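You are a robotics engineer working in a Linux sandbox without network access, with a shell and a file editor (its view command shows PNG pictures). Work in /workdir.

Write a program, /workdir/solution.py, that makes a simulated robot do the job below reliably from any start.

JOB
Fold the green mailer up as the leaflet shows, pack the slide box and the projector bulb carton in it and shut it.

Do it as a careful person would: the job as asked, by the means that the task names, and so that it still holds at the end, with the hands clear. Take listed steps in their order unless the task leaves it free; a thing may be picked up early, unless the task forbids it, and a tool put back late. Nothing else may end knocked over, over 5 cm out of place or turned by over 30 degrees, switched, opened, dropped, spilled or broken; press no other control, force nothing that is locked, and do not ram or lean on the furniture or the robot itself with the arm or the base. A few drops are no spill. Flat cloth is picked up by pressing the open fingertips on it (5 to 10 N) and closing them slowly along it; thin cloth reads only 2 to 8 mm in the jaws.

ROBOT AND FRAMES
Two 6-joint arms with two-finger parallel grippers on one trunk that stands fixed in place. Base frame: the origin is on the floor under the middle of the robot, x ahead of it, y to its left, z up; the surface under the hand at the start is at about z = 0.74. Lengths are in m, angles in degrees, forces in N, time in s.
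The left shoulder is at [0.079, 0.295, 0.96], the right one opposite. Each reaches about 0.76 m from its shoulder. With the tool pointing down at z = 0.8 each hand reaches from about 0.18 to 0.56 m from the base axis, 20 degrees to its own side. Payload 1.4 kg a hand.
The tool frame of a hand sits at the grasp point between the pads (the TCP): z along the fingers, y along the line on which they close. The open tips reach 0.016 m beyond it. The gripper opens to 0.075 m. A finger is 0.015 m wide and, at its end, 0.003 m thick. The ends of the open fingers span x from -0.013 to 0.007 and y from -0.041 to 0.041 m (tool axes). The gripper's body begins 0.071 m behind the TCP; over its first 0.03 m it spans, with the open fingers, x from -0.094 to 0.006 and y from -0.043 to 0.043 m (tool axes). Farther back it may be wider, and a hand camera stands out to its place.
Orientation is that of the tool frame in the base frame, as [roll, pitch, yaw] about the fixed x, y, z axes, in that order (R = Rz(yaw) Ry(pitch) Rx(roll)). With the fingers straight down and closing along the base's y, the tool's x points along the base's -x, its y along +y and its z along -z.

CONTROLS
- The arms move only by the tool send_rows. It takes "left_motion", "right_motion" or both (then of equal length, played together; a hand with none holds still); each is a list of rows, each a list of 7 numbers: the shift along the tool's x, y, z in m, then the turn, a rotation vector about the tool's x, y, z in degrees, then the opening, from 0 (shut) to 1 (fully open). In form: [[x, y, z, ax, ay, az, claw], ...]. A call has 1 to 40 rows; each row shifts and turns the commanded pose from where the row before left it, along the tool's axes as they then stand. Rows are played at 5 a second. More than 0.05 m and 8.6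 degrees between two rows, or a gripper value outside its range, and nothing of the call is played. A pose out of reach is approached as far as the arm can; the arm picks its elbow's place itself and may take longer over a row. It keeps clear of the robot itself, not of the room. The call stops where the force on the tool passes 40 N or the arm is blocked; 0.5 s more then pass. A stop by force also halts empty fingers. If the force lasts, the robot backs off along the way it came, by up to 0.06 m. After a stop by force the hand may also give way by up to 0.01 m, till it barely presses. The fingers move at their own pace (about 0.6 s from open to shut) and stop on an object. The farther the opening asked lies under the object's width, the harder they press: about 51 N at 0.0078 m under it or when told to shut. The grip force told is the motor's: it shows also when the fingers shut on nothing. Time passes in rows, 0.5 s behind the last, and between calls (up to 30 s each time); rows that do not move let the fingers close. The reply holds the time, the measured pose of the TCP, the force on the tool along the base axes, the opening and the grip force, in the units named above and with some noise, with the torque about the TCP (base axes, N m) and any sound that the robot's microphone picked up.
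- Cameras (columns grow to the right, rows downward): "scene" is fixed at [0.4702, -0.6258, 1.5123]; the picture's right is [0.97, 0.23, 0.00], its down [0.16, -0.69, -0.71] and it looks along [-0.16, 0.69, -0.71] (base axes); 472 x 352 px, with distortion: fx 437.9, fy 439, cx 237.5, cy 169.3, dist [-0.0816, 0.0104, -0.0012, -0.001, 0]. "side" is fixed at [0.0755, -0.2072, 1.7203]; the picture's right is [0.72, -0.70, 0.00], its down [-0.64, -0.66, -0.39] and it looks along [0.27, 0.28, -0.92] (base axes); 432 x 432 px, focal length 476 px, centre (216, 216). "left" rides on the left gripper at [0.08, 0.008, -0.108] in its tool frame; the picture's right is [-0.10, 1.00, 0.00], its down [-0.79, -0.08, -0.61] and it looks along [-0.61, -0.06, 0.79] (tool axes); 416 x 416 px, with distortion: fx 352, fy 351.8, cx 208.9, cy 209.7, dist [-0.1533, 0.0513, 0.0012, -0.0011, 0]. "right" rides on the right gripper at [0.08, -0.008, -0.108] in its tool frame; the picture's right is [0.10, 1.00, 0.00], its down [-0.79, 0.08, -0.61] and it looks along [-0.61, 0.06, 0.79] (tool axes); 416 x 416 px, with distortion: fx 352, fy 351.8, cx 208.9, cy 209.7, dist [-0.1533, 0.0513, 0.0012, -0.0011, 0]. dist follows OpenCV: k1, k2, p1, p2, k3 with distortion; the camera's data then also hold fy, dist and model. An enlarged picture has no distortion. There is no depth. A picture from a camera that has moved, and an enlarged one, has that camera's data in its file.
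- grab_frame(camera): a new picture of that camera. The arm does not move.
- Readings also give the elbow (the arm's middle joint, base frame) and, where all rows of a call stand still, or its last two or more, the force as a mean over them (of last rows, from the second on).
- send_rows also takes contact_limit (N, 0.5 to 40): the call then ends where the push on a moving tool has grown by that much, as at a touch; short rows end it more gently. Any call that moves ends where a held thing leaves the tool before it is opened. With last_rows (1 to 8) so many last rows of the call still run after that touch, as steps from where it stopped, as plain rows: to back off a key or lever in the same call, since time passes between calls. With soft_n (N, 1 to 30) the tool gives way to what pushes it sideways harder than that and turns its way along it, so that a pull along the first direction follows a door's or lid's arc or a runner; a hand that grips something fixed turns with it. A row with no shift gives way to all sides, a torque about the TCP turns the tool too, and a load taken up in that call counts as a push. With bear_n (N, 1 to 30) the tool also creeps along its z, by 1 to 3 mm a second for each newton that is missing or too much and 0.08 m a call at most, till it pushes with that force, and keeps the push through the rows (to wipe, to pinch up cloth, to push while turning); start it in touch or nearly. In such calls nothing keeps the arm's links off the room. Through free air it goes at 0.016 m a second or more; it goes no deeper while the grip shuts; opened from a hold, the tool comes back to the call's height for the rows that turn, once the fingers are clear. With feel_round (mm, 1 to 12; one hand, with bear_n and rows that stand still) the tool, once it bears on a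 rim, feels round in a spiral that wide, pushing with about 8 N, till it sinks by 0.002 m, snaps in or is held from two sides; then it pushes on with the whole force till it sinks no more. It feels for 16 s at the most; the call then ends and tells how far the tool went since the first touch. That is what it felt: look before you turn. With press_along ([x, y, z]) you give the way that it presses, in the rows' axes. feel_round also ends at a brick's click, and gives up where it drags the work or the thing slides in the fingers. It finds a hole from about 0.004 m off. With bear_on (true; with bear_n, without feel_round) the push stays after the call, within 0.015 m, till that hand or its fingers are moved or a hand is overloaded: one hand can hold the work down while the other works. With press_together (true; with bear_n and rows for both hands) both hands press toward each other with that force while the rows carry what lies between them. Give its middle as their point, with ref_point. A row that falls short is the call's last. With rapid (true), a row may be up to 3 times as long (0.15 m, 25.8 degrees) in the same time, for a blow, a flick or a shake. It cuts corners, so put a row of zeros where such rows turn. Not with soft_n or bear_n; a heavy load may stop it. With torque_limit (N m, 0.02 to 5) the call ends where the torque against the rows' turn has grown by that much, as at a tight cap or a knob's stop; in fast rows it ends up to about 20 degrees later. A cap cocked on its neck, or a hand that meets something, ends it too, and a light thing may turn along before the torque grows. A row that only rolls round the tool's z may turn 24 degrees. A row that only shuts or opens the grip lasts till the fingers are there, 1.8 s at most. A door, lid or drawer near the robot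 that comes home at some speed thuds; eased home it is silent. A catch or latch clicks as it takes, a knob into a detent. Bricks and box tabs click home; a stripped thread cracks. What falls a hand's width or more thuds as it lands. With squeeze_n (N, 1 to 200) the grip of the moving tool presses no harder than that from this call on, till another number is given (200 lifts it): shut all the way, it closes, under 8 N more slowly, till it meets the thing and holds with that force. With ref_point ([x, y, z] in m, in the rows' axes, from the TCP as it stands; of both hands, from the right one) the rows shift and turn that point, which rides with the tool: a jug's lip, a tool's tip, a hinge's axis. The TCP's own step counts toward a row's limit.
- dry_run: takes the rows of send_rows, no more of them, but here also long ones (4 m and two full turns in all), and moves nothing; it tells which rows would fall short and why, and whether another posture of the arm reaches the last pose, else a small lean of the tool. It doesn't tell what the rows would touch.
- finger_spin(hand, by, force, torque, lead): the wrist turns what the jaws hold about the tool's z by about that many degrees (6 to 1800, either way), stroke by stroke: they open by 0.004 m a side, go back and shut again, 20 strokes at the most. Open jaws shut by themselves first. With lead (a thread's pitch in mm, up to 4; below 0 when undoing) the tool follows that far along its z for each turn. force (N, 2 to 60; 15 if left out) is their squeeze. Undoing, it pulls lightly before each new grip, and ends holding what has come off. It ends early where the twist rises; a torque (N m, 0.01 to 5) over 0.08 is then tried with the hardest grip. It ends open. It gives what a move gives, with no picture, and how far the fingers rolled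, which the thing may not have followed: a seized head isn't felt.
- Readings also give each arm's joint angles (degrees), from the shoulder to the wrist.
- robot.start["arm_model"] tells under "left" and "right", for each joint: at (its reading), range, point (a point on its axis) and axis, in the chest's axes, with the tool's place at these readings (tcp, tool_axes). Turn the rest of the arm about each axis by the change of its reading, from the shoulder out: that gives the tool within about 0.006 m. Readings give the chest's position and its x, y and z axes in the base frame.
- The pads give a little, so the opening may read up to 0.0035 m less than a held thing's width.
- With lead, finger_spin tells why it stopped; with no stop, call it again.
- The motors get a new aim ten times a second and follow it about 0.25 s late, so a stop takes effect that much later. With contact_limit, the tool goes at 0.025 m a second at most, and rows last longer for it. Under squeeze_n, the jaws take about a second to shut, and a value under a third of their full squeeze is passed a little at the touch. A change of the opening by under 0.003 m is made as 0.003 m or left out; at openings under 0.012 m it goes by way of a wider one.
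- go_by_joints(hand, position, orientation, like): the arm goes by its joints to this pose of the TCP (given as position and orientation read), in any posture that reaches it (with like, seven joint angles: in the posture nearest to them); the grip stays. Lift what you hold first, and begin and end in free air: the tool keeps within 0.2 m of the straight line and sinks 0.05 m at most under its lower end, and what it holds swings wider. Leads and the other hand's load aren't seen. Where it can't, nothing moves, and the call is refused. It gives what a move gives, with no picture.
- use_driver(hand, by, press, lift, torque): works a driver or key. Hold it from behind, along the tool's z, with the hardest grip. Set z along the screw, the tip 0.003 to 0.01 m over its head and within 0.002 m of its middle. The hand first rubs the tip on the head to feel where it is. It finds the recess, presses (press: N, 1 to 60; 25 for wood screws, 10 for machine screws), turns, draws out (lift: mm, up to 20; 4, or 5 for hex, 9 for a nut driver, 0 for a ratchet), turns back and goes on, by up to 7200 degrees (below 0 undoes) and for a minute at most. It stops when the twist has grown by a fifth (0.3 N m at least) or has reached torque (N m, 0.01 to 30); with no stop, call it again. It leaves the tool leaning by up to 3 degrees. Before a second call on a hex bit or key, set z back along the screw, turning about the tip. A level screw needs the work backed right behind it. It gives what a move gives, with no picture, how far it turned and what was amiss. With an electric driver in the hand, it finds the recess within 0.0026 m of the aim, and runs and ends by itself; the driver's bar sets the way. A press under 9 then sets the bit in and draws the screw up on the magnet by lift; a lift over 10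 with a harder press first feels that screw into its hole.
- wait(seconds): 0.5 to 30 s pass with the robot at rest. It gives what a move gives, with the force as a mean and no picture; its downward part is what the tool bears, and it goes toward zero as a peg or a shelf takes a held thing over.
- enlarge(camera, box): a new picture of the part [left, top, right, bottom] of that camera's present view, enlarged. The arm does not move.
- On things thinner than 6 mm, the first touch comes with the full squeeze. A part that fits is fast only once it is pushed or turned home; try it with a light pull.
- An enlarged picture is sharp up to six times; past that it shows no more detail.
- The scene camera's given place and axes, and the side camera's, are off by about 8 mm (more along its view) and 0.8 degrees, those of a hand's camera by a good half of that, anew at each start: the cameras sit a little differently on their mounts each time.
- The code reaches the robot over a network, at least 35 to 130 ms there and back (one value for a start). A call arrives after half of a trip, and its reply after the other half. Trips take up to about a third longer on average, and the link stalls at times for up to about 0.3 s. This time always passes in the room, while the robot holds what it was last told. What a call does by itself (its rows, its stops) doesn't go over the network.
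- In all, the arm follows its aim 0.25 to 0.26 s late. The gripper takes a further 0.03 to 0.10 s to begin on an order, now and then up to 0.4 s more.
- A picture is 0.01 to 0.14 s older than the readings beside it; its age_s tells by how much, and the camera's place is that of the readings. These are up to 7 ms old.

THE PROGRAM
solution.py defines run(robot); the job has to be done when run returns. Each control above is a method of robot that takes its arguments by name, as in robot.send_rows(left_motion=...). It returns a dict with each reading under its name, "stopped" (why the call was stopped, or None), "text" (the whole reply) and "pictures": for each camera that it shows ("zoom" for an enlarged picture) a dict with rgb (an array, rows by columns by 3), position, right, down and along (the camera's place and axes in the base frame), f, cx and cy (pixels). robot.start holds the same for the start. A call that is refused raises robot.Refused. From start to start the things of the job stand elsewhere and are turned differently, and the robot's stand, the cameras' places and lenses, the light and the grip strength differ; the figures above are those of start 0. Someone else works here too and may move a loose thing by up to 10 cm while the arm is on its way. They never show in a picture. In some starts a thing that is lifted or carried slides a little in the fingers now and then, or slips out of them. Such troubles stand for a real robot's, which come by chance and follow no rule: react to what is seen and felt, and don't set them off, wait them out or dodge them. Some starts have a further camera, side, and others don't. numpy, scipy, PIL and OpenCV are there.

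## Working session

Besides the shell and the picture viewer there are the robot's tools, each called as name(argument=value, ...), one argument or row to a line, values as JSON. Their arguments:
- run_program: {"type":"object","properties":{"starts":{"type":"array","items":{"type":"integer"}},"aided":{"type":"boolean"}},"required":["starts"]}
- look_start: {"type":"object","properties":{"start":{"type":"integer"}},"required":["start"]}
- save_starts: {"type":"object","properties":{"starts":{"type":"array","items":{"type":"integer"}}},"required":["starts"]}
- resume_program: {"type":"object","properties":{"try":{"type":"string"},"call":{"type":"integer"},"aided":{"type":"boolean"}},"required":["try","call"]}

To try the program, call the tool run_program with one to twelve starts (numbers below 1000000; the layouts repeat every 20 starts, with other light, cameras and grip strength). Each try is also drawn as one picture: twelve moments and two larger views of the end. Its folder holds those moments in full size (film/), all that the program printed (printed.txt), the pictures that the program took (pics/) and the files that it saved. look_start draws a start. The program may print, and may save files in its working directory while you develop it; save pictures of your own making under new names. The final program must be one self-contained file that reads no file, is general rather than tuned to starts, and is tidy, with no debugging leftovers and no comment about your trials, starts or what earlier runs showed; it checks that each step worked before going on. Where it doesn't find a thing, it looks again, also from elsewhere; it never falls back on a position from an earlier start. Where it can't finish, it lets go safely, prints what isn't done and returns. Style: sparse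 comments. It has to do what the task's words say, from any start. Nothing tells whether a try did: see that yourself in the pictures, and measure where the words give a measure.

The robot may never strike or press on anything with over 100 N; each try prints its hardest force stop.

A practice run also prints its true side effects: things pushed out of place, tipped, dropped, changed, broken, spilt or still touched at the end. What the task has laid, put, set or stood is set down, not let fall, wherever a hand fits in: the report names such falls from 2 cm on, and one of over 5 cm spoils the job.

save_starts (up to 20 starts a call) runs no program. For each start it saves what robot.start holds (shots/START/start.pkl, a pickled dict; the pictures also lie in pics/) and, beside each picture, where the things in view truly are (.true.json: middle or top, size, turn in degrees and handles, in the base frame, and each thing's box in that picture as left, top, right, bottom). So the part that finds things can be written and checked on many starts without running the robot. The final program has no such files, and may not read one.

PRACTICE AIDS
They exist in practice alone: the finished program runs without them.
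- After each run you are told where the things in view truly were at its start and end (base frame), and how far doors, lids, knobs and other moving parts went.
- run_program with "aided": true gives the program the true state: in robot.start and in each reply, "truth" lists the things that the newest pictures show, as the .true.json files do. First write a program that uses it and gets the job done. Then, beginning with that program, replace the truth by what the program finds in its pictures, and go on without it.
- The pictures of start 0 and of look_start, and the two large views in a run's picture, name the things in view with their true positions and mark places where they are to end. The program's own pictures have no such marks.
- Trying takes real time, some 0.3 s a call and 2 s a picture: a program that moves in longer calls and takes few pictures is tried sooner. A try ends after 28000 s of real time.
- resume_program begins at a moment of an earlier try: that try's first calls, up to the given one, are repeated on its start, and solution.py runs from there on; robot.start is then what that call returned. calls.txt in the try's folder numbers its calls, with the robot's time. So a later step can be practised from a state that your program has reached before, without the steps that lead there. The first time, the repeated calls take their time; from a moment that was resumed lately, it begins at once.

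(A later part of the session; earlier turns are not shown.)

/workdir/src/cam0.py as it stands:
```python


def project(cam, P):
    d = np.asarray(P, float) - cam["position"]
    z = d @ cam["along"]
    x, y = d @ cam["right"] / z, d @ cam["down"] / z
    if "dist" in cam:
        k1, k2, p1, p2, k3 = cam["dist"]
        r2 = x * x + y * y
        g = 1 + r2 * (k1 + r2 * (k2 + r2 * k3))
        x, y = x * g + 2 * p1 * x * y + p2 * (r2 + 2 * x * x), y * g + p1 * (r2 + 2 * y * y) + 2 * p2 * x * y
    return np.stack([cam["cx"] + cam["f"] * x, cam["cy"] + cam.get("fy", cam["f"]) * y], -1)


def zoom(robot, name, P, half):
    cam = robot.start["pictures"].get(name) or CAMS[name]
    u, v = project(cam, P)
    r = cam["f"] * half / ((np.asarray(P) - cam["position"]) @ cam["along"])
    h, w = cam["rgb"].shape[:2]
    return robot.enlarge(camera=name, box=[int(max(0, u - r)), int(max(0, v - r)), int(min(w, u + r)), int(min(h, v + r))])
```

View /workdir/v/a.png

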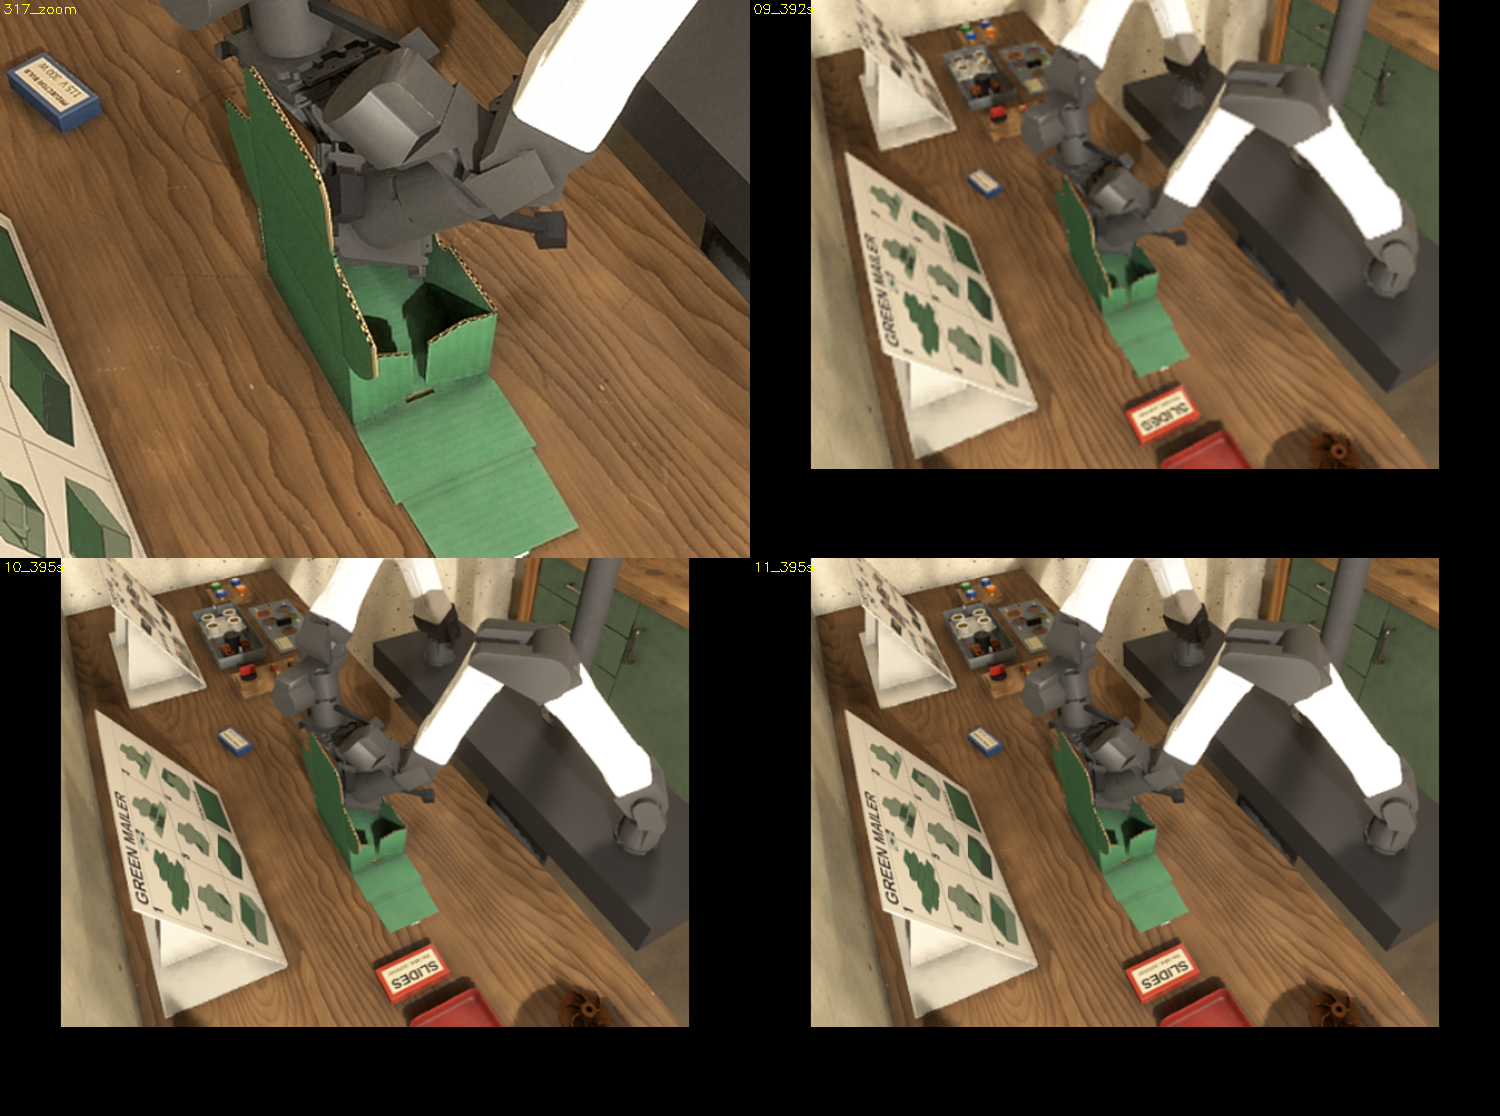

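```bash
cd /workdir; ls; wc -l src/*.py exp.py; cat b.sh; cat exp.py
```

```text
b.sh
cal1.py
cal2.py
cal3.py
clr.py
d1.py
d10.py
d2.py
d3.py
d4.py
d5.py
d6.py
d7.py
d8.py
d9.py
dev.py
dry1.py
dry2.py
dry3.py
dry4.py
exp.py
exp_roll.py
fr1.py
fr2.py
g1.py
lay.py
mont.py
opt.py
pics
plot.py
pre.py
runs
shots
show.sh
solution.py
src
start0
t1.py
v
   23 src/aid.py
  136 src/arms.py
  102 src/base.py
   20 src/cam0.py
   72 src/ctl0.py
  126 src/devkit.py
  451 src/job.py
  155 src/job_old1.py
   45 src/model.py
   55 src/room.py
   27 src/tools.py
    1 exp.py
 1213 total
cat src/base.py src/model.py src/arms.py src/tools.py src/room.py src/cam0.py src/devkit.py src/job.py exp.py > solution.py
Job.STAGES = Job.STAGES[:Job.STAGES.index('seat_left')+1]
```

```bash
cd /workdir; cat src/base.py src/model.py src/arms.py src/tools.py
```

```text
import re
import time

import cv2
import numpy as np
from scipy.optimize import least_squares
from scipy.spatial.transform import Rotation as Rot

X, Y, Z = np.eye(3)
SIDES = ("left", "right")


def unit(v):
    v = np.asarray(v, float)
    return v / np.sqrt(v @ v)


def rot(axis, deg):
    x, y, z = unit(axis)
    K, a = np.array([[0, -z, y], [z, 0, -x], [-y, x, 0]]), np.radians(deg)
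    return np.eye(3) + np.sin(a) * K + (1 - np.cos(a)) * K @ K


def pose(p=(0, 0, 0), R=np.eye(3)):
    T = np.eye(4)
    T[:3, :3], T[:3, 3] = R, p
    return T


def inv(T):
    return pose(-T[:3, :3].T @ T[:3, 3], T[:3, :3].T)


def at(T, p):
    return np.asarray(p, float) @ T[:3, :3].T + T[:3, 3]


def about(point, axis, deg):
    R = rot(axis, deg)
    return pose(point - R @ np.asarray(point, float), R)


def turn_of(R):
    return Rot.from_matrix(R).as_rotvec(degrees=True)


def axes(z, y):
    """Tool orientation with the fingers along z, closing as nearly along y as they can."""
    z = unit(z)
    x = unit(np.cross(y, z))
    return np.column_stack([x, np.cross(z, x), z])


def blend(A, B, s):
    R = A[:3, :3] @ Rot.from_rotvec(s * turn_of(A[:3, :3].T @ B[:3, :3]), degrees=True).as_matrix()
    return pose(A[:3, 3] + s * (B[:3, 3] - A[:3, 3]), R)


def swing(a, b, axis):
    """The angle about axis that takes a toward b."""
    return np.degrees(np.arctan2(np.cross(a, b) @ axis, a @ b - (a @ axis) * (b @ axis)))


class Kin:
    """One arm's kinematics in the base frame."""

    def __init__(self, model, chest):
        use = [0, 1, 3, 4, 5, 6]
        self.q0 = np.array(model["at"])[use]
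        self.lo, self.hi = np.array(model["range"])[use].T
        self.point = p = np.array(model["point"])[use] + chest
        self.axis = a = np.array([unit(model["axis"][i]) for i in use])
        self.tool = pose(np.add(model["tcp"], chest), Rot.from_matrix(np.array(model["tool_axes"]).T).as_matrix())
        self.wrist = p[5] + (p[4] - p[5]) @ a[5] * a[5]

    def chain(self, q):
        """The tool's pose, and each joint's place and axis."""
        R, t, points, spins = np.eye(3), np.zeros(3), [], []
        for a, p, d in zip(self.axis, self.point, q - self.q0):
            points.append(R @ p + t)
            spins.append(R @ a)
            J = rot(a, d)
            R, t = R @ J, t + R @ (p - J @ p)
        return pose(t, R) @ self.tool, np.array(points), np.array(spins)

    def solve(self, T):
        """Joint angles for the pose T, and the degrees to spare at the tightest joint (below 0: out of reach)."""
        p, a, w = self.point, self.axis, self.wrist
        D = T @ inv(self.tool)
        pan = swing(w - p[0], at(D, w) - p[0], a[0])
        D = about(p[0], a[0], -pan) @ D
        roll = D[:3, :3] @ a[5]
        bend = np.degrees(np.arccos(np.clip(roll @ a[1], -1, 1)) - np.arccos(a[5] @ a[1])) * np.sign(np.cross(a[1], a[5]) @ a[4])
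        pitch = swing(rot(a[4], bend) @ a[5], roll, a[1])
        spin = swing(a[4], (rot(a[1], pitch) @ rot(a[4], bend)).T @ D[:3, :3] @ a[4], a[5])
        upper, fore = p[2] - p[1], p[3] - p[2]
        span = at(D, w) - rot(a[1], pitch) @ (w - p[3]) - p[1]
        cosine = (span @ span - upper @ upper - fore @ fore) / (2 * np.linalg.norm(upper) * np.linalg.norm(fore))
        elbow = np.degrees(np.arccos(np.clip(cosine, -1, 1))) - swing(upper, fore, a[1])
        lift = swing(upper + rot(a[1], elbow) @ fore, span, a[1])
        q = (self.q0 + [pan, lift, elbow, pitch - lift - elbow, bend, spin] + 180) % 360 - 180
        return q, min((q - self.lo).min(), (self.hi - q).min(), 200 * (0.99 - cosine))


def mm(*v):
    return np.array(v, float) / 1000


HALF = 0.0015


def blank():
    """The mailer's panels as name: (parent, hinge point, hinge axis, outline). Its x points to the lid, its y to the left."""
    def both(*half):
        return mm(*half, *[(u, -v) for u, v in half[::-1]])

    panels = {
        "base": (None, None, None, both((-51.7, 83.3), (51.7, 83.3))),
        "front": ("base", mm(-51.7, 0, 0), Y, both((-106.3, 0.1), (-109.2, 7.1), (-116.3, 10), (-116.3, 80), (-51.7, 80))),
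        "back": ("base", mm(51.7, 0, 0), -Y, both((51.7, 80), (116.7, 80))),
        "lid": ("back", mm(116.7, 0, 0), -Y, both((116.7, 72), (216.5, 72))),
        "tuck": ("lid", mm(216.5, 0, 0), -Y, both((216.5, 67.5), (254.6, 67.5), (264.6, 64.8), (271.9, 57.5), (274.6, 47.5))),
    }
    ear = [(54.8, 80), (54.8, 123.6), (58.5, 127.2), (98.7, 127.2), (113, 101.7), (113.5, 80)]
    wing = [(119.5, 72), (122, 84.3), (126.8, 96.5), (134, 106.6), (145.4, 116.7), (161.6, 128), (190, 128), (208.5, 72)]
    for side, s in (("left", 1), ("right", -1)):
        for name, parent, hinge, outline in (
                ("front ear", "front", 80, [(-u, v) for u, v in ear]),
                ("back ear", "back", 80, ear),
                ("wing", "lid", 72, wing),
                ("outer", "base", 83.3, [(-53, 83.3), (-53, 148.3), (53, 148.3), (53, 83.3)]),
                ("top", side + " outer", 148.3, [(-48.8, 148.3), (-48.7, 155.3), (48.7, 155.3), (48.8, 148.3)]),
                ("inner", side + " top", 155.3, [(-48.7, 155.3), (-46, 218.3), (46, 218.3), (48.7, 155.3)])):
            panels[side + " " + name] = (parent, mm(0, s * hinge, 0), s * X, mm(*outline) * [1, s])
    return panels


PANELS = blank()
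CREASES = list(PANELS)[1:]


def panel_poses(frame, angle):
    out = {"base": frame}
    for name in CREASES:
        parent, point, axis, _ = PANELS[name]
        out[name] = out[parent] @ about(point, axis, angle[name]) if angle.get(name) else out[parent]
    return out


STIFF = np.array([80.0, 80, 80, 10, 10, 10])
FLEX = np.array([0, 0.01, 0.16, 0.33, 0, 0])
SLACK = np.array([0.13, 0.36, 0.16, 0.2, 0.23, 0.17])
FULL = 0.075
TIP = mm(0, 0, 16)


class Trouble(Exception):
    pass


class Arm:
    """One arm: turns true poses into commands, and readings into true poses."""

    def __init__(self, side, start):
        self.side = side
        self.kin = Kin(start["arm_model"][side], np.array(start["chest position"]))
        self.offset, self.mount = np.zeros(6), np.eye(4)
        self.update(start)
        self.gap, self.cmd, self.adrift = self.opening, self.read, False
        self.resync()

    def resync(self):
        self.push, self.way = np.zeros((2, 6))
        self.aim = self.true()
        self.aim_q = self.kin.solve(self.aim)[0]

    def update(self, reply):
        s = self.side
        self.read = pose(reply[s + "_position"], Rot.from_euler("xyz", reply[s + "_orientation"], degrees=True).as_matrix())
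        self.q = self.kin.solve(self.read)[0]
        self.force = np.array(reply.get(s + "_mean force", reply[s + "_contact_force"]))
        self.opening = reply[s + "_finger_gap"]

    def torques(self, q, push):
        """Joint torques from the arm's weight, and from a push: a force and a torque at the TCP."""
        F, p, a = self.kin.chain(q)
        centres = np.array([p[0], (p[1] + p[2]) / 2, (p[2] + p[3]) / 2, p[4], p[5], at(F, [-0.04, 0, -0.08])])
        weights = 9.81 * np.array([0, 1.2, 1.0, 0.5, 0.4, 0.7])
        moment = np.cumsum((weights[:, None] * centres)[::-1], 0)[::-1] - np.cumsum(weights[::-1])[::-1, None] * p
        return (a * np.cross(moment, -Z)).sum(1), np.cross(a, F[:3, 3] - p) @ push[:3] + a @ push[3:]

    def true_q(self):
        return self.q + self.offset + FLEX * np.subtract(*self.torques(self.q, self.push))

    def true(self):
        return self.kin.chain(self.true_q())[0]

    def order(self, T, gap, push, tip):
        """The command that takes the tool to the true pose T, where it pushes with that force. At the end of its reach it leans about its tip."""
        for leaned in range(16):
            q, spare = self.kin.solve(T)
            way = np.clip(self.way + (q - self.aim_q) / 0.08, -1, 1)
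            weight, load = self.torques(q, push)
            cmd = self.kin.chain(q - self.offset - FLEX * (weight - load) + np.degrees(load / STIFF) + SLACK * way)[0]
            if spare > -3 and self.kin.solve(cmd)[1] > 1.5:
                break
            T = about(at(T, tip), np.cross(T[:3, 2], (at(T, -10 * TIP) - self.kin.point[0]) * [1, 1, 0]), 1) @ T
        else:
            raise Trouble(f"the {self.side} hand cannot reach {T[:3, 3].round(3)} ({q.round()})")
        if leaned: print(f'~{leaned}', end=' ')
        self.aim, self.aim_q, self.way, self.gap, self.push = T, q, way, gap, push
        return cmd, float(np.clip(gap / FULL, 0, 1))

    def relative(self, orders):
        rows = []
        for cmd, claw in orders:
            D, self.cmd = inv(self.cmd) @ cmd, cmd
            rows.append([*map(float, D[:3, 3]), *map(float, turn_of(D[:3, :3])), claw])
        return rows


class Goal:
    """A tool pose, an opening and a push; what is None stays. The tool's point tip goes there in a line, and bears the push."""

    def __init__(self, T=None, gap=None, push=None, tip=TIP, twist=0.0):
        self.T, self.gap, self.push, self.tip, self.twist = T, gap, push, tip, twist


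class Arms:
    def __init__(self, robot):
        self.robot, self.now = robot, robot.start
        self.arm = {s: Arm(s, robot.start) for s in SIDES}

    def __getitem__(self, side):
        return self.arm[side]

    def take(self, reply):
        self.now = reply
        for a in self.arm.values():
            a.update(reply)

    def wait(self, seconds):
        self.take(self.robot.wait(seconds=seconds))

    def go(self, paths, step=0.03, turn=7.5, rest=0, **options):
        """Moves the hands through their lists of goals, in step with each other."""
        paths = {s: p if isinstance(p, list) else [p] for s, p in paths.items()}
        rows = {s: [] for s in paths}
        for k in range(max(map(len, paths.values()))):
            legs, n = {}, 1
            for s, path in paths.items():
                a, g = self[s], path[k] if k < len(path) else Goal()
                A, B = a.aim @ pose(g.tip), (a.aim if g.T is None else g.T) @ pose(g.tip)
                push = a.push if g.push is None else np.r_[g.push, np.cross(B[:3, :3] @ g.tip, g.push) + g.twist * Z]
                legs[s] = (A, B, g.tip, np.r_[a.gap, a.push], np.r_[a.gap if g.gap is None else g.gap, push])
                n = max(n, np.linalg.norm(B[:3, 3] - A[:3, 3]) / step, np.linalg.norm(turn_of(A[:3, :3].T @ B[:3, :3])) / turn,
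                        np.linalg.norm(push - a.push) / 5)
            for f in np.linspace(0, 1, int(np.ceil(n - 1e-6)) + 1)[1:]:
                for s, (A, B, tip, old, new) in legs.items():
                    mix = old + f * (new - old)
                    rows[s].append(self[s].order(blend(A, B, f) @ pose(-tip), mix[0], mix[1:], tip))
        self.play({s: r + r[-1:] * rest for s, r in rows.items()}, **options)

    def play(self, orders, carrying=False, **options):
        """Sends the commands. Card that slips from between the fingers ends a call, which then goes on unless something is carried."""
        done = 0
        while done < len(next(iter(orders.values()))):
            rows = {s + "_motion": self[s].relative(o[done:done + 40]) for s, o in orders.items()}
            long = any(np.linalg.norm(r[:3]) > 0.049 or np.linalg.norm(r[3:6]) > 8.5 for rs in rows.values() for r in rs)
            self.take(self.robot.send_rows(**rows, **options, **({"rapid": True} if long else {})))
            why = self.now["stopped"] or next((line for line in self.now["text"].split("\n") if "short" in line), None)
            if not why:
                done += 40
                continue
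            print('STOP', why)
            row = re.search(r"row (\d+)", why)
            done += int(row[1]) if row else 40
            for s in orders:
                self[s].cmd, self[s].adrift = self[s].read, True
            if carrying or "held thing" not in why:
                for s in orders:
                    self[s].resync()
                raise Trouble(f"a move ended early: {why}")


MIRROR = np.diag([1.0, -1, 1, 1])


def other(side):
    return SIDES[1 - SIDES.index(side)]


def lean(out, near=0.0, closing=Y):
    """A left hand's orientation: from upright its wrist leans to the left by out and toward the robot by near."""
    return axes(-(rot(X, -out) @ rot(Y, -near) @ Z), closing)


def placed(p, R, tip=TIP):
    """The tool pose that has its point tip at p, which is in mm."""
    return pose(mm(*p) - R @ tip, R)


def sided(side, T):
    return T if side == "left" else MIRROR @ T @ MIRROR


def aimed(tilt, bearing=0.0, roll=0.0):
    """A left hand's orientation: the wrist is tilted from upright toward the left, and from there by bearing toward the robot.
    With no roll the fingers close in the plane of the tilt; a roll of 90 has the camera under the hand."""
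    return rot(Z, bearing) @ rot(X, -tilt) @ rot(Z, -roll) @ np.diag([-1.0, 1, -1])
```

```bash
cd /workdir; cat src/job.py
```

```text
def pad(gap):
    """The inner corner of the outer finger's tip, as a point of a left hand."""
    return np.array([0, gap / 2, 0.016])


def behind(end, degrees, r, v, off):
    """The point off mm outside the back wall (end 1) or the front wall (end -1), r from its crease."""
    c, s = np.cos(np.radians(degrees)), np.sin(np.radians(degrees))
    return np.array([end * (51.7 + r * c + off * s), v, r * s - off * c])


def fold_force(end, degrees, r, rest=0.0, down=0.0):
    """What it takes to hold a wall there, plus a share of that toward the crease."""
    a = np.radians(degrees)
    force = 4.7 * np.clip(degrees - rest, 0, 0.45 * degrees + 3) / r
    return force * np.array([-end * (np.sin(a) + down * np.cos(a)), 0, np.cos(a) - down * np.sin(a)])


def slack(goal):
    goal.push = np.zeros(3)
    return goal


class Job:
    def __init__(self, robot):
        self.robot, self.arms = robot, Arms(robot)
        self.frame = np.eye(4)
        self.angle = dict.fromkeys(CREASES, 0.0)

    def goal(self, side, T, gap=None, push=(0, 0, 0), tip=TIP):
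        """A goal given for the left hand in the mailer's frame; the right hand takes its mirror image."""
        flip = np.array([1, 1 if side == "left" else -1, 1])
        return Goal(self.frame @ sided(side, T), gap, self.frame[:3, :3] @ (flip * push), flip * tip)

    def point(self, side, p, R, gap=None, push=(0, 0, 0), tip=TIP):
        return self.goal(side, placed(p, R, tip), gap, push, tip)

    def where(self, side, tip=TIP):
        """Where a point of the hand is, in mm and as a left hand would have it."""
        return 1000 * at(sided(side, inv(self.frame) @ self.arms[side].true()), tip)

    def move(self, side, *goals, **options):
        self.arms.go({side: list(goals)}, **options)

    def press(self, side, force=18):
        """Bears down where the hand is, as hard as its soft wrist allows."""
        a = self.arms[side]
        give = np.degrees(np.abs(a.torques(a.aim_q, np.r_[Z, np.cross(a.aim[:3, :3] @ TIP, Z)])[1] / STIFF)).max()
        self.move(side, Goal(push=-Z * min(force, 10 / give)))

    def hold(self, side, u, v, R, gap=0.06):
        self.move(side, self.point(side, (u, v, 40), R, gap), self.point(side, (u, v, 14), R), step=0.025)
        self.move(side, self.point(side, (u, v, 2), R), step=0.004)
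        self.press(side)
        self.held = (side, self.arms[side].true(), self.frame, self.arms[side].push[:3])

    def carried(self):
        """The mailer's frame, as it has given with the hand that holds it."""
        side, was, frame, _ = self.held
        now = self.arms[side].true()
        shift = (at(now, TIP) - at(was, TIP)) * [1, 1, 0]
        return pose(shift) @ about(at(was, TIP), Z, swing(was[:3, 1], now[:3, 1], Z)) @ frame

    def against(self, side, goals, **options):
        """Moves one hand while the holding hand takes up its push."""
        holder, was, _, bear = self.held
        braces = []
        for g in goals:
            level = g.push * [1, 1, 0]
            braces.append(Goal(push=bear - 0.7 * level, twist=-0.7 * np.cross(at(g.T, g.tip) - at(was, TIP), level)[2]))
        self.arms.go({side: goals, holder: braces}, **options)

    def fold(self, side, name, finger, first):
        """Bends a wall as far over as it goes, so that it springs back to about upright."""
        for asked in (156, 166, 172):
            self.against(side, [finger(a) for a in np.linspace(first, asked, 2 + int((asked - first) / 8))])
            full()
            log(f'fold {asked:.0f}', side)
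            self.arms.wait(15)
            first = 65
            self.against(side, [slack(finger(a)) for a in np.linspace(asked, first, 5)[1:]])
            self.see()
            log('rest', side)
            if self.angle[name] > 77:
                return
        raise Trouble(f"the {name} wall does not stay up")

    def rise(self, side, height=0.05):
        a = self.arms[side]
        self.move(side, Goal(a.aim, push=np.zeros(3)), Goal(pose(Z * height) @ a.aim))

    def drag(self, side, target, u=-10):
        """Slides the mailer under two fingertips, which creep ahead of it on the way."""
        a, R = self.arms[side], lean(18, 0, X)
        for _ in range(6):
            miss, askew = target[:3, 3] - self.frame[:3, 3], swing(self.frame[:3, 0], target[:3, 0], Z)
            log(f'drag {f3(miss)} {askew:.1f}')
            if np.linalg.norm(miss) < 0.007 and abs(askew) < 2.5:
                return
            self.travel(side, self.point(side, (u, 0, 14), R).T, 0.06, 0.79)
            self.move(side, self.point(side, (u, 0, 2), R), Goal(push=-9 * Z), step=0.004)
            self.move(side, Goal(push=4 * unit(miss) - 9 * Z), Goal(pose(0.35 * miss + 0.002 * unit(miss)) @ target @ inv(self.frame) @ a.aim), step=0.012, turn=3)
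            self.move(side, Goal(pose((at(a.true(), TIP) - at(a.aim, TIP)) * [1, 1, 0]) @ a.aim, push=-5 * Z))
            self.rise(side, 0.03)
            self.see()
        raise Trouble("the mailer does not slide into place")

    def pry(self, side, u, v, inward, degrees, margin=5, out=0):
        """Lifts a flat flap. One fingertip stands beyond its crease, the other pad grips its edge, and the hand rocks over."""
        way = -1 if inward @ X > 0.5 else 1
        axis, upright = np.cross(Z, inward), rot(X, -out) @ axes(-Z, -way * inward)
        R, toe = rot(axis, -3) @ upright, pad(way * FULL)
        start = np.array([u, v, out / 9 - 1.5]) - margin * inward
        foot = start + 75 * inward + 3 * Z
        self.move(side, self.point(side, start + 40 * Z, R, FULL, tip=toe), self.point(side, start + 10 * Z, R, tip=toe))
        self.move(side, self.point(side, start, R, tip=toe), self.point(side, start + 55 * inward + 2.5 * Z, R, push=-(25 - out / 4) * Z, tip=pad(-way * 0.035)), step=0.004)
        log('pry0', side)

        def rocked(a):
            return self.point(side, foot, rot(axis, a) @ upright, 0.045, -(22 - out / 5) * Z, pad(-way * (FULL - margin / 1000)))

        self.move(side, Goal(gap=0.045), rocked(1), turn=0.5, squeeze_n=8)
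        log('pry1', side)
        self.move(side, rocked(4), rocked(degrees), turn=7, rest=8, squeeze_n=14)
        peek((u, v if side == "left" else -v, 20), 0.1)
        log('pry2', side)
        self.move(side, Goal(gap=self.arms[side].opening + 0.005, push=np.zeros(3)), Goal(pose(0.03 * Z) @ self.arms[side].aim), squeeze_n=200)
        self.see()
        log('pry3', side)

    def reaches(self, side, *poses):
        return all(self.arms[side].kin.solve(pose(Z * lift) @ T)[1] > 4 for T in poses for lift in (0, 0.07))

    def grasp(self, side, places, steep=False):
        return next((G for G in grasps(steep) if self.reaches(side, *(T @ G for T in places))), None)

    def travel(self, side, T, gap=None, height=0.86):
        """Goes up, across and down to T."""
        a = self.arms[side]
        way = [pose(Z * max(0, height - P[2, 3])) @ P for P in (a.aim, T)]
        self.move(side, *[Goal(P, gap) for P in way if a.kin.solve(P)[1] > 0], Goal(T, gap))

    def pick(self, side, name, G):
        T, width = self.item[name] @ G, SIZE[name][1]
        self.travel(side, pose(0.04 * Z) @ T, min(FULL, width + 0.022))
        self.move(side, Goal(T), step=0.01)
        self.move(side, Goal(gap=0), rest=7, squeeze_n=15)
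        log('picked', side)
        if abs(self.arms[side].opening - width) > 0.006:
            raise Trouble(f"the {name} is not in the hand")

    def put(self, side, name, T):
        self.move(side, Goal(pose(0.012 * Z) @ T), step=0.02)
        self.move(side, Goal(T, push=-2 * Z), step=0.004)
        log('put', side)
        self.move(side, Goal(gap=SIZE[name][1] + 0.005, push=np.zeros(3)), rest=2, squeeze_n=200)

    def clear(self, needed, wanted):
        """Takes the items off the ground that is needed, and if it can off the ground that is wanted later."""
        for name in self.item:
            side = "left" if self.item[name][1, 3] > 0 else "right"
            if Ground(needed).around(footprint(name, self.item[name])) > 0.01 and self.grasp(side, [self.item[name]], True) is not None:
                continue
            others = [footprint(n, T, 0.02) for n, T in self.item.items() if n != name]
            options = ((spot, self.grasp(side, [self.item[name], spot]))
                       for ground in (Ground(needed + wanted + others), Ground(needed + others))
                       for place in spots(side) if ground.around(footprint(name, place)) > 0.014
                       for spot in (place, place @ pose(R=rot(Z, 180))))
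            spot, G = next((o for o in options if o[1] is not None), (None, None))
            if spot is None:
                raise Trouble(f"there is no place for the {name}")
            self.pick(side, name, G)
            self.travel(side, pose(0.04 * Z) @ spot @ G, height=0.83)
            self.put(side, name, spot @ G)
            self.move(side, Goal(pose(0.07 * Z) @ spot @ G))
            self.item[name] = spot

    def survey(self):
        for s in SIDES:
            self.arms[s].offset = np.array(CAL[18][s])
            self.arms[s].resync()
        self.frame = true_frame()
        self.item = {n: pose([*t["centre"][:2], TABLE], rot(Z, t["yaw"])) for n in SIZE for t in RB.truth if t["name"].endswith(n)}

    def see(self):
        full()
        self.frame = true_frame()
        self.angle.update(true_angles())

    def square(self):
        self.clear(sweep(self.frame, HOME), ELBOW_ROOM)
        self.clear(sweep(self.frame, HOME) + ELBOW_ROOM, [])
        self.drag("right", HOME)

    def pry_back(self):
        self.move("right", self.point("right", (0, 200, 100), lean(20, 0, X)))
        self.pry("left", 113, 107, -X, 48, 4)

    def raise_back(self):
        gap = 0.06
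        tip = pad(gap)

        def finger(a, v=66):
            return self.point("left", behind(1, a, 55, v, 2), aimed(81, 5, np.clip(a - 42, 0, 62)), gap, fold_force(1, a, 55, 15), tip)

        self.move("left", self.point("left", (70, 165, 70), aimed(30, 25), gap, tip=tip), self.point("left", (105, 150, 25), aimed(72, 5), tip=tip))
        self.hold("right", -24, 62, lean(42, 0, X), 0.05)
        self.move("left", *[self.point("left", p, aimed(t, 5), tip=tip) for p, t in (((105, 135, 6), 72), ((105, 105, 10), 76), ((105, 66, 15), 80))], step=0.008)
        self.against("left", [finger(a) for a in np.linspace(25, 120, 13)])
        self.arms.wait(8)
        full()
        log('raised', 'left')
        self.against("left", [slack(g) for g in (finger(80), finger(65), finger(50), finger(50, 150))])
        self.rise("right", 0.03)
        self.move("left", self.point("left", (20, 230, 120), lean(30, 0, X)))
        self.see()
        log('out', 'left')

    def over_back(self):
        def finger(a, v=64, off=6):
            R = aimed(*(np.interp(a, (50, 57, 70, 90, 110, 140), k) for k in ((79, 78, 69, 65, 52, 45), (-10, -15, -23, -27, -37, -46), (0, -3, -14, -3, -4, 0))))
            return self.point("left", behind(1, a, 52, v, off), R, 0, fold_force(1, a, 52, 55, np.interp(a, (70, 90), (0, 0.3))))

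        self.hold("right", -10, 155, lean(42, 0, X), 0.07)
        self.see()
        first = max(46, self.angle["back"])
        self.move("left", self.point("left", (85, 180, 50), aimed(70, -5), 0), finger(first, 150, 11), finger(first, 64, 8), step=0.02)
        log('in', 'left')
        self.fold("left", "back", finger, first + 4)
        self.move("left", self.point("left", (90, 160, 70), aimed(55, -10)), self.point("left", (0, 230, 120), lean(20, 0, X)))
        self.rise("right", 0.06)

    def shift(self):
        self.drag("right", WORK, -20)
        self.move("right", self.point("right", (-10, 170, 80), lean(40, 0, X)))

    def pry_front(self):
        self.pry("left", -116.3, 66, X, 33, 4)
        self.pry("left", -115, 66, X, 33, 4)

    def fold_front(self):
        def finger(a, back=0):
            flank = np.radians(max(a, 76))
            p = behind(-1, a, 64.6, -45, 5 + back) + 12 * np.array([np.cos(flank), 0, -np.sin(flank)])
            force = fold_force(-1, a, 55, 10, np.interp(a, (10, 50, 80), (1.5, 0.7, 0.3)))
            return self.point("left", np.maximum(p, (-200, -100, 4)), lean(10, np.interp(a, (50, 150), (30, 20)), X), 0, force)

        self.hold("right", -10, 170, lean(42, 0, X), 0.07)
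        self.travel("left", pose(-0.012 * X) @ finger(self.angle["front"]).T, 0, 0.83)
        peek((-60, 0, 30), 0.15)
        log('front', 'left')
        self.against("left", [finger(a) for a in range(int(self.angle["front"]), 60, 6)])
        peek((-60, 0, 30), 0.15)
        log('front', 'left')
        self.fold("left", "front", finger, 60)
        self.rise("left", 0.06)
        self.see()
        log('out', 'left')

    def ear(self, side, wall):
        """Turns an ear in and presses it against its wall, so that it springs back to about square.
        Only the fingertip touches it, low down, as the wall would give otherwise."""
        end, name = (1 if wall == "back" else -1), f"left {wall} ear"
        tilts, yaws = ((-5, -5, 0, 19), (45, 55, 75, 75)) if wall == "back" else ((12, 12, 3, -10), (70,) * 4)

        def finger(a, shift=(0, 0, 0)):
            T = panel_poses(np.eye(4), {wall: 78, name: a})[name]
            tilt, yaw = (np.interp(a, (0, 45, 100, 160), k) for k in (tilts, yaws))
            p = np.maximum(1000 * at(T, mm(end * 69, 112, -6)), (-99, 0, 15)) + shift
            force = np.interp(a, (-10, 10, 50, 80, 170), (0, 3, 3, 1.8, 1.8))
            return self.point(side, p, rot(X, -37) @ rot(Y, -tilt) @ rot(Z, yaw) @ lean(0), 0, force * T[:3, 2])

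        self.move(side, finger(-25, (0, 75, 80)), finger(-25, (10 * end, 45, 15)))
        self.move(side, finger(-25, (10 * end, 0, 0)), finger(-20), step=0.015)
        for asked in (175,):
            self.against(side, [finger(a) for a in np.linspace(-10, asked, 21)])
            RB.grab_frame(camera=other(side))
            log('ear', side)
            self.arms.wait(2)
            self.against(side, [slack(finger(a)) for a in np.linspace(asked, 70, 12)[1:]] + [slack(finger(65, (0, 65, 85)))])
            self.see()
            log('rest')

    def ears(self, side):
        """The other hand stands in the box, where its fingers also keep the walls from passing upright."""
        holder, R = other(side), lean(15, 0, X)
        self.move(side, self.point(side, (-30, 210, 120), lean(30)))
        self.rise(holder, max(0, 0.84 - self.arms[holder].aim[2, 3]))
        self.move(holder, self.point(holder, (-5, 120, 100), R, 0.05), self.point(holder, (0, 45, 90), R))
        self.hold(holder, 0, 45, R, FULL)
        self.see()
        log('braced')
        self.ear(side, "back")
        self.ear(side, "front")

    def left_ears(self):
        self.ears("left")

    def right_ears(self):
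        self.rise("right", 0.09)
        self.ears("right")

    def pinch_front(self, side):
        """Takes the front wall between the pads and holds it upright."""
        def grip(a, up=0, gap=None, push=0):
            R = rot(Y, a - 90) @ lean(20, 0, X)
            return self.point(side, behind(-1, a, 44, 40, 0) - up * R[:, 2], R, gap, (0, 0, -push))

        first = self.angle["front"]
        self.move(side, grip(first, 65, 0.04), grip(first))
        self.move(side, Goal(gap=0), rest=6, squeeze_n=30)
        log('pinched', side)
        self.move(side, grip(first, push=4), grip(89, push=8), turn=4)
        self.held = (side, self.arms[side].true(), self.frame, self.arms[side].push[:3])
        self.see()
        log('upright', side)

    def prop_back(self, side):
        def finger(a, v=66, off=4, f=0):
            R = aimed(*(np.interp(a, (50, 57, 70, 85), k) for k in ((79, 78, 69, 66), (-10, -12, -12, -12))))
            return self.point(side, behind(1, a, 48, v, off), R, 0, (-f, 0, 0))

        clear, first = self.point(side, (0, 160, 90), lean(42, 24), 0), min(78, self.angle["back"] - 2)
        self.move(side, clear, finger(first, 150, 12), finger(first, 66, 10), step=0.02)
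        self.move(side, finger(90, f=2), step=0.004, rest=4)
        self.move(side, finger(76, 66, 6), step=0.004)
        self.move(side, finger(76, 150, 12), clear, step=0.02)
        self.see()
        log('propped', side)

    def raise_flap(self, side):
        """The holder tips the mailer, so that a finger gets under the side flap. It stands the flap up and bends it over the ears."""
        holder = other(side)
        level, sign = self.arms[holder].aim, 1 if side == "left" else -1

        def arc(centre, a, r, force, out=42, near=24):
            c, s = np.cos(np.radians(a)), np.sin(np.radians(a))
            return self.point(side, (-30, centre[0] + r * c, centre[1] + r * s), lean(out, near), 0, (0, -s * force, c * force))

        def lifting(a, r):
            return arc((83.3, 0), a, r, np.interp(a, (3, 25), (0, 1.1)), np.interp(a, (20, 70), (54, 42)), np.interp(a, (10, 50), (10, 24)))

        self.move(side, self.point(side, (-30, 238, 70), lean(54, 10), 0))
        tipped = about(at(self.frame, mm(0, -sign * 83.3, 0)), self.frame[:3, 0], 6.5 * sign) @ level
        self.arms.go({holder: Goal(tipped, push=-Z), side: lifting(2.5, 150)}, step=0.015, turn=2, rest=2)
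        self.see()
        log('tipped', side)
        self.move(side, lifting(3, 123), step=0.01)
        self.arms.go({holder: Goal(level, push=self.held[3]), side: lifting(5, 121)}, step=0.008, turn=2)
        self.see()
        log('under', side)
        self.against(side, [lifting(a, 118) for a in range(15, 90, 10)])
        self.see()
        log('stood', side)
        for a in range(90, 166, 15):
            self.against(side, [arc((83.3, 65), a, 51, 2)])
            print(sideang(side), end=' | ')
        self.see()
        log('raised', side)

    def sweep_in(self, side):
        """The other hand takes the flap over and sweeps the inner wall down, with the first one behind the outer wall."""
        sweeper = other(side)
        self.move(sweeper, Goal(gap=0.03, push=0 * Z), rest=2, squeeze_n=200)
        self.rise(sweeper, 0.075)
        self.move(sweeper, self.point(sweeper, (-20, 10, 120), lean(20, 23), 0), self.point(sweeper, (-3, -27, 105), lean(20, 23)))
        self.move(sweeper, self.point(sweeper, (-3, -25, 68), lean(20, 23), 0, (0, 0, -2)), step=0.01)
        print(sideang(side))
        R = lean(42, 24)
        self.move(side, self.point(side, (-30, 55, 100), R), self.point(side, (-10, 108, 85), R), self.point(side, (-10, 96, 45), R), step=0.02)
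        self.see()
        log('handed', side)
        for v, z, out, push, back in ((-26, 40, 25, (0, -2), 0), (-45, 18, 30, (-1, -1), 1), (-64, 11, 38, (-3, -1), 3)):
            self.arms.go({sweeper: self.point(sweeper, (-10, v, z), lean(out, 23), 0, (0, *push)), side: self.point(side, (-10, 88, 40), R, 0, (0, -back, 0))}, step=0.012)
            print(sideang(side), f3(self.where(sweeper), 1), f3(self.where(side), 1), end=' | ')
        self.clamp(side)

    def clamp(self, side):
        """The two hands squeeze the walls onto the ears. The one inside then plants itself on the base, and so keeps them there."""
        sweeper, R = other(side), lean(42, 24)
        for z, push, back in ((9, (-7, -1), 7), (5, (-7, -6), 6), (5, (-4, -10), 2)):
            self.arms.go({sweeper: self.point(sweeper, (-10, -72, z), lean(40, 24), 0, (0, *push)), side: self.point(side, (-10, 88, 36), R, 0, (0, -back, 0))}, step=0.012, rest=2)
            print(sideang(side), f3(self.where(sweeper), 1), f3(self.where(side), 1), end=' | ')
        self.move(side, Goal(push=0 * Z), self.point(side, (-10, 115, 70), R))
        self.see()
        log('held', side)

    def seat(self, side):
        """Presses on the top strip while the other hand keeps the tab over its slot. Tells whether it clicked."""
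        sweeper = other(side)

        def presser(z, out=9, push=(0, 0), v=77):
            return self.point(side, (-10, v, z), rot(X, -out) @ rot(Z, 75) @ lean(0), 0, (0, *push))

        self.move(side, presser(110, 20, v=150), presser(85))
        self.move(side, presser(70), step=0.005, rest=2)
        for f, b, z, d in ((4, 4, 5, 4), (9, 5, 10, 0), (14, 5, 12, 0), (20, 5, 12, 0), (25, 5, 12, 0), (25, 1, 12, 0), (25, 5, 12, 0)):
            self.arms.go({sweeper: self.point(sweeper, (-10, -73, z), lean(40, 24), 0, (0, -b, -d)), side: presser(68, 9, (-0.5 * b, -f))}, rest=4)
            print(f, b, sideang(side), true_angles().get('back'), f3(self.where(side), 1), f3(self.where(sweeper), 1))
        self.see()
        self.arms.go({sweeper: self.point(sweeper, (-10, -62, 16), lean(40, 23)), side: presser(68, 9, (0, -12))})
        self.move(sweeper, self.point(sweeper, (-10, 5, 75), lean(35, 23)), self.point(sweeper, (-10, 50, 110), lean(25, 23)), self.point(sweeper, (-20, 150, 120), lean(25, 20)))
        print(sideang(side))
        self.move(side, presser(66, 0, (0, -20)), rest=3)
        print(sideang(side))
        self.rise(side, 0.05)
        self.move(side, self.point(side, (-20, 150, 120), lean(25, 20)))
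        self.see()
        log('pressed', side)

    def upright(self):
        self.rise("left", 0.09)
        self.pinch_front("left")
        self.prop_back("right")

    def raised(self):
        self.raise_flap("right")

    def rolled(self):
        self.sweep_in("right")

    def seat_right(self):
        self.prop_back("right")
        self.seat("right")

    def raised_left(self):
        self.pinch_front("right")
        self.raise_flap("left")

    def rolled_left(self):
        self.sweep_in("left")

    def seat_left(self):
        self.seat("left")

    STAGES = "survey square pry_back raise_back over_back shift pry_front fold_front left_ears right_ears upright raised rolled seat_right raised_left rolled_left seat_left".split()


def run(robot):
    done = begin(robot, Job)
    stages = Job.STAGES[Job.STAGES.index(done) + 1:] if done else Job.STAGES
    try:
        for name in stages:
            getattr(JOB, name)()
            save(name)
    except Trouble as e:
        print("TROUBLE", e)
        peek()
        log('end')
```

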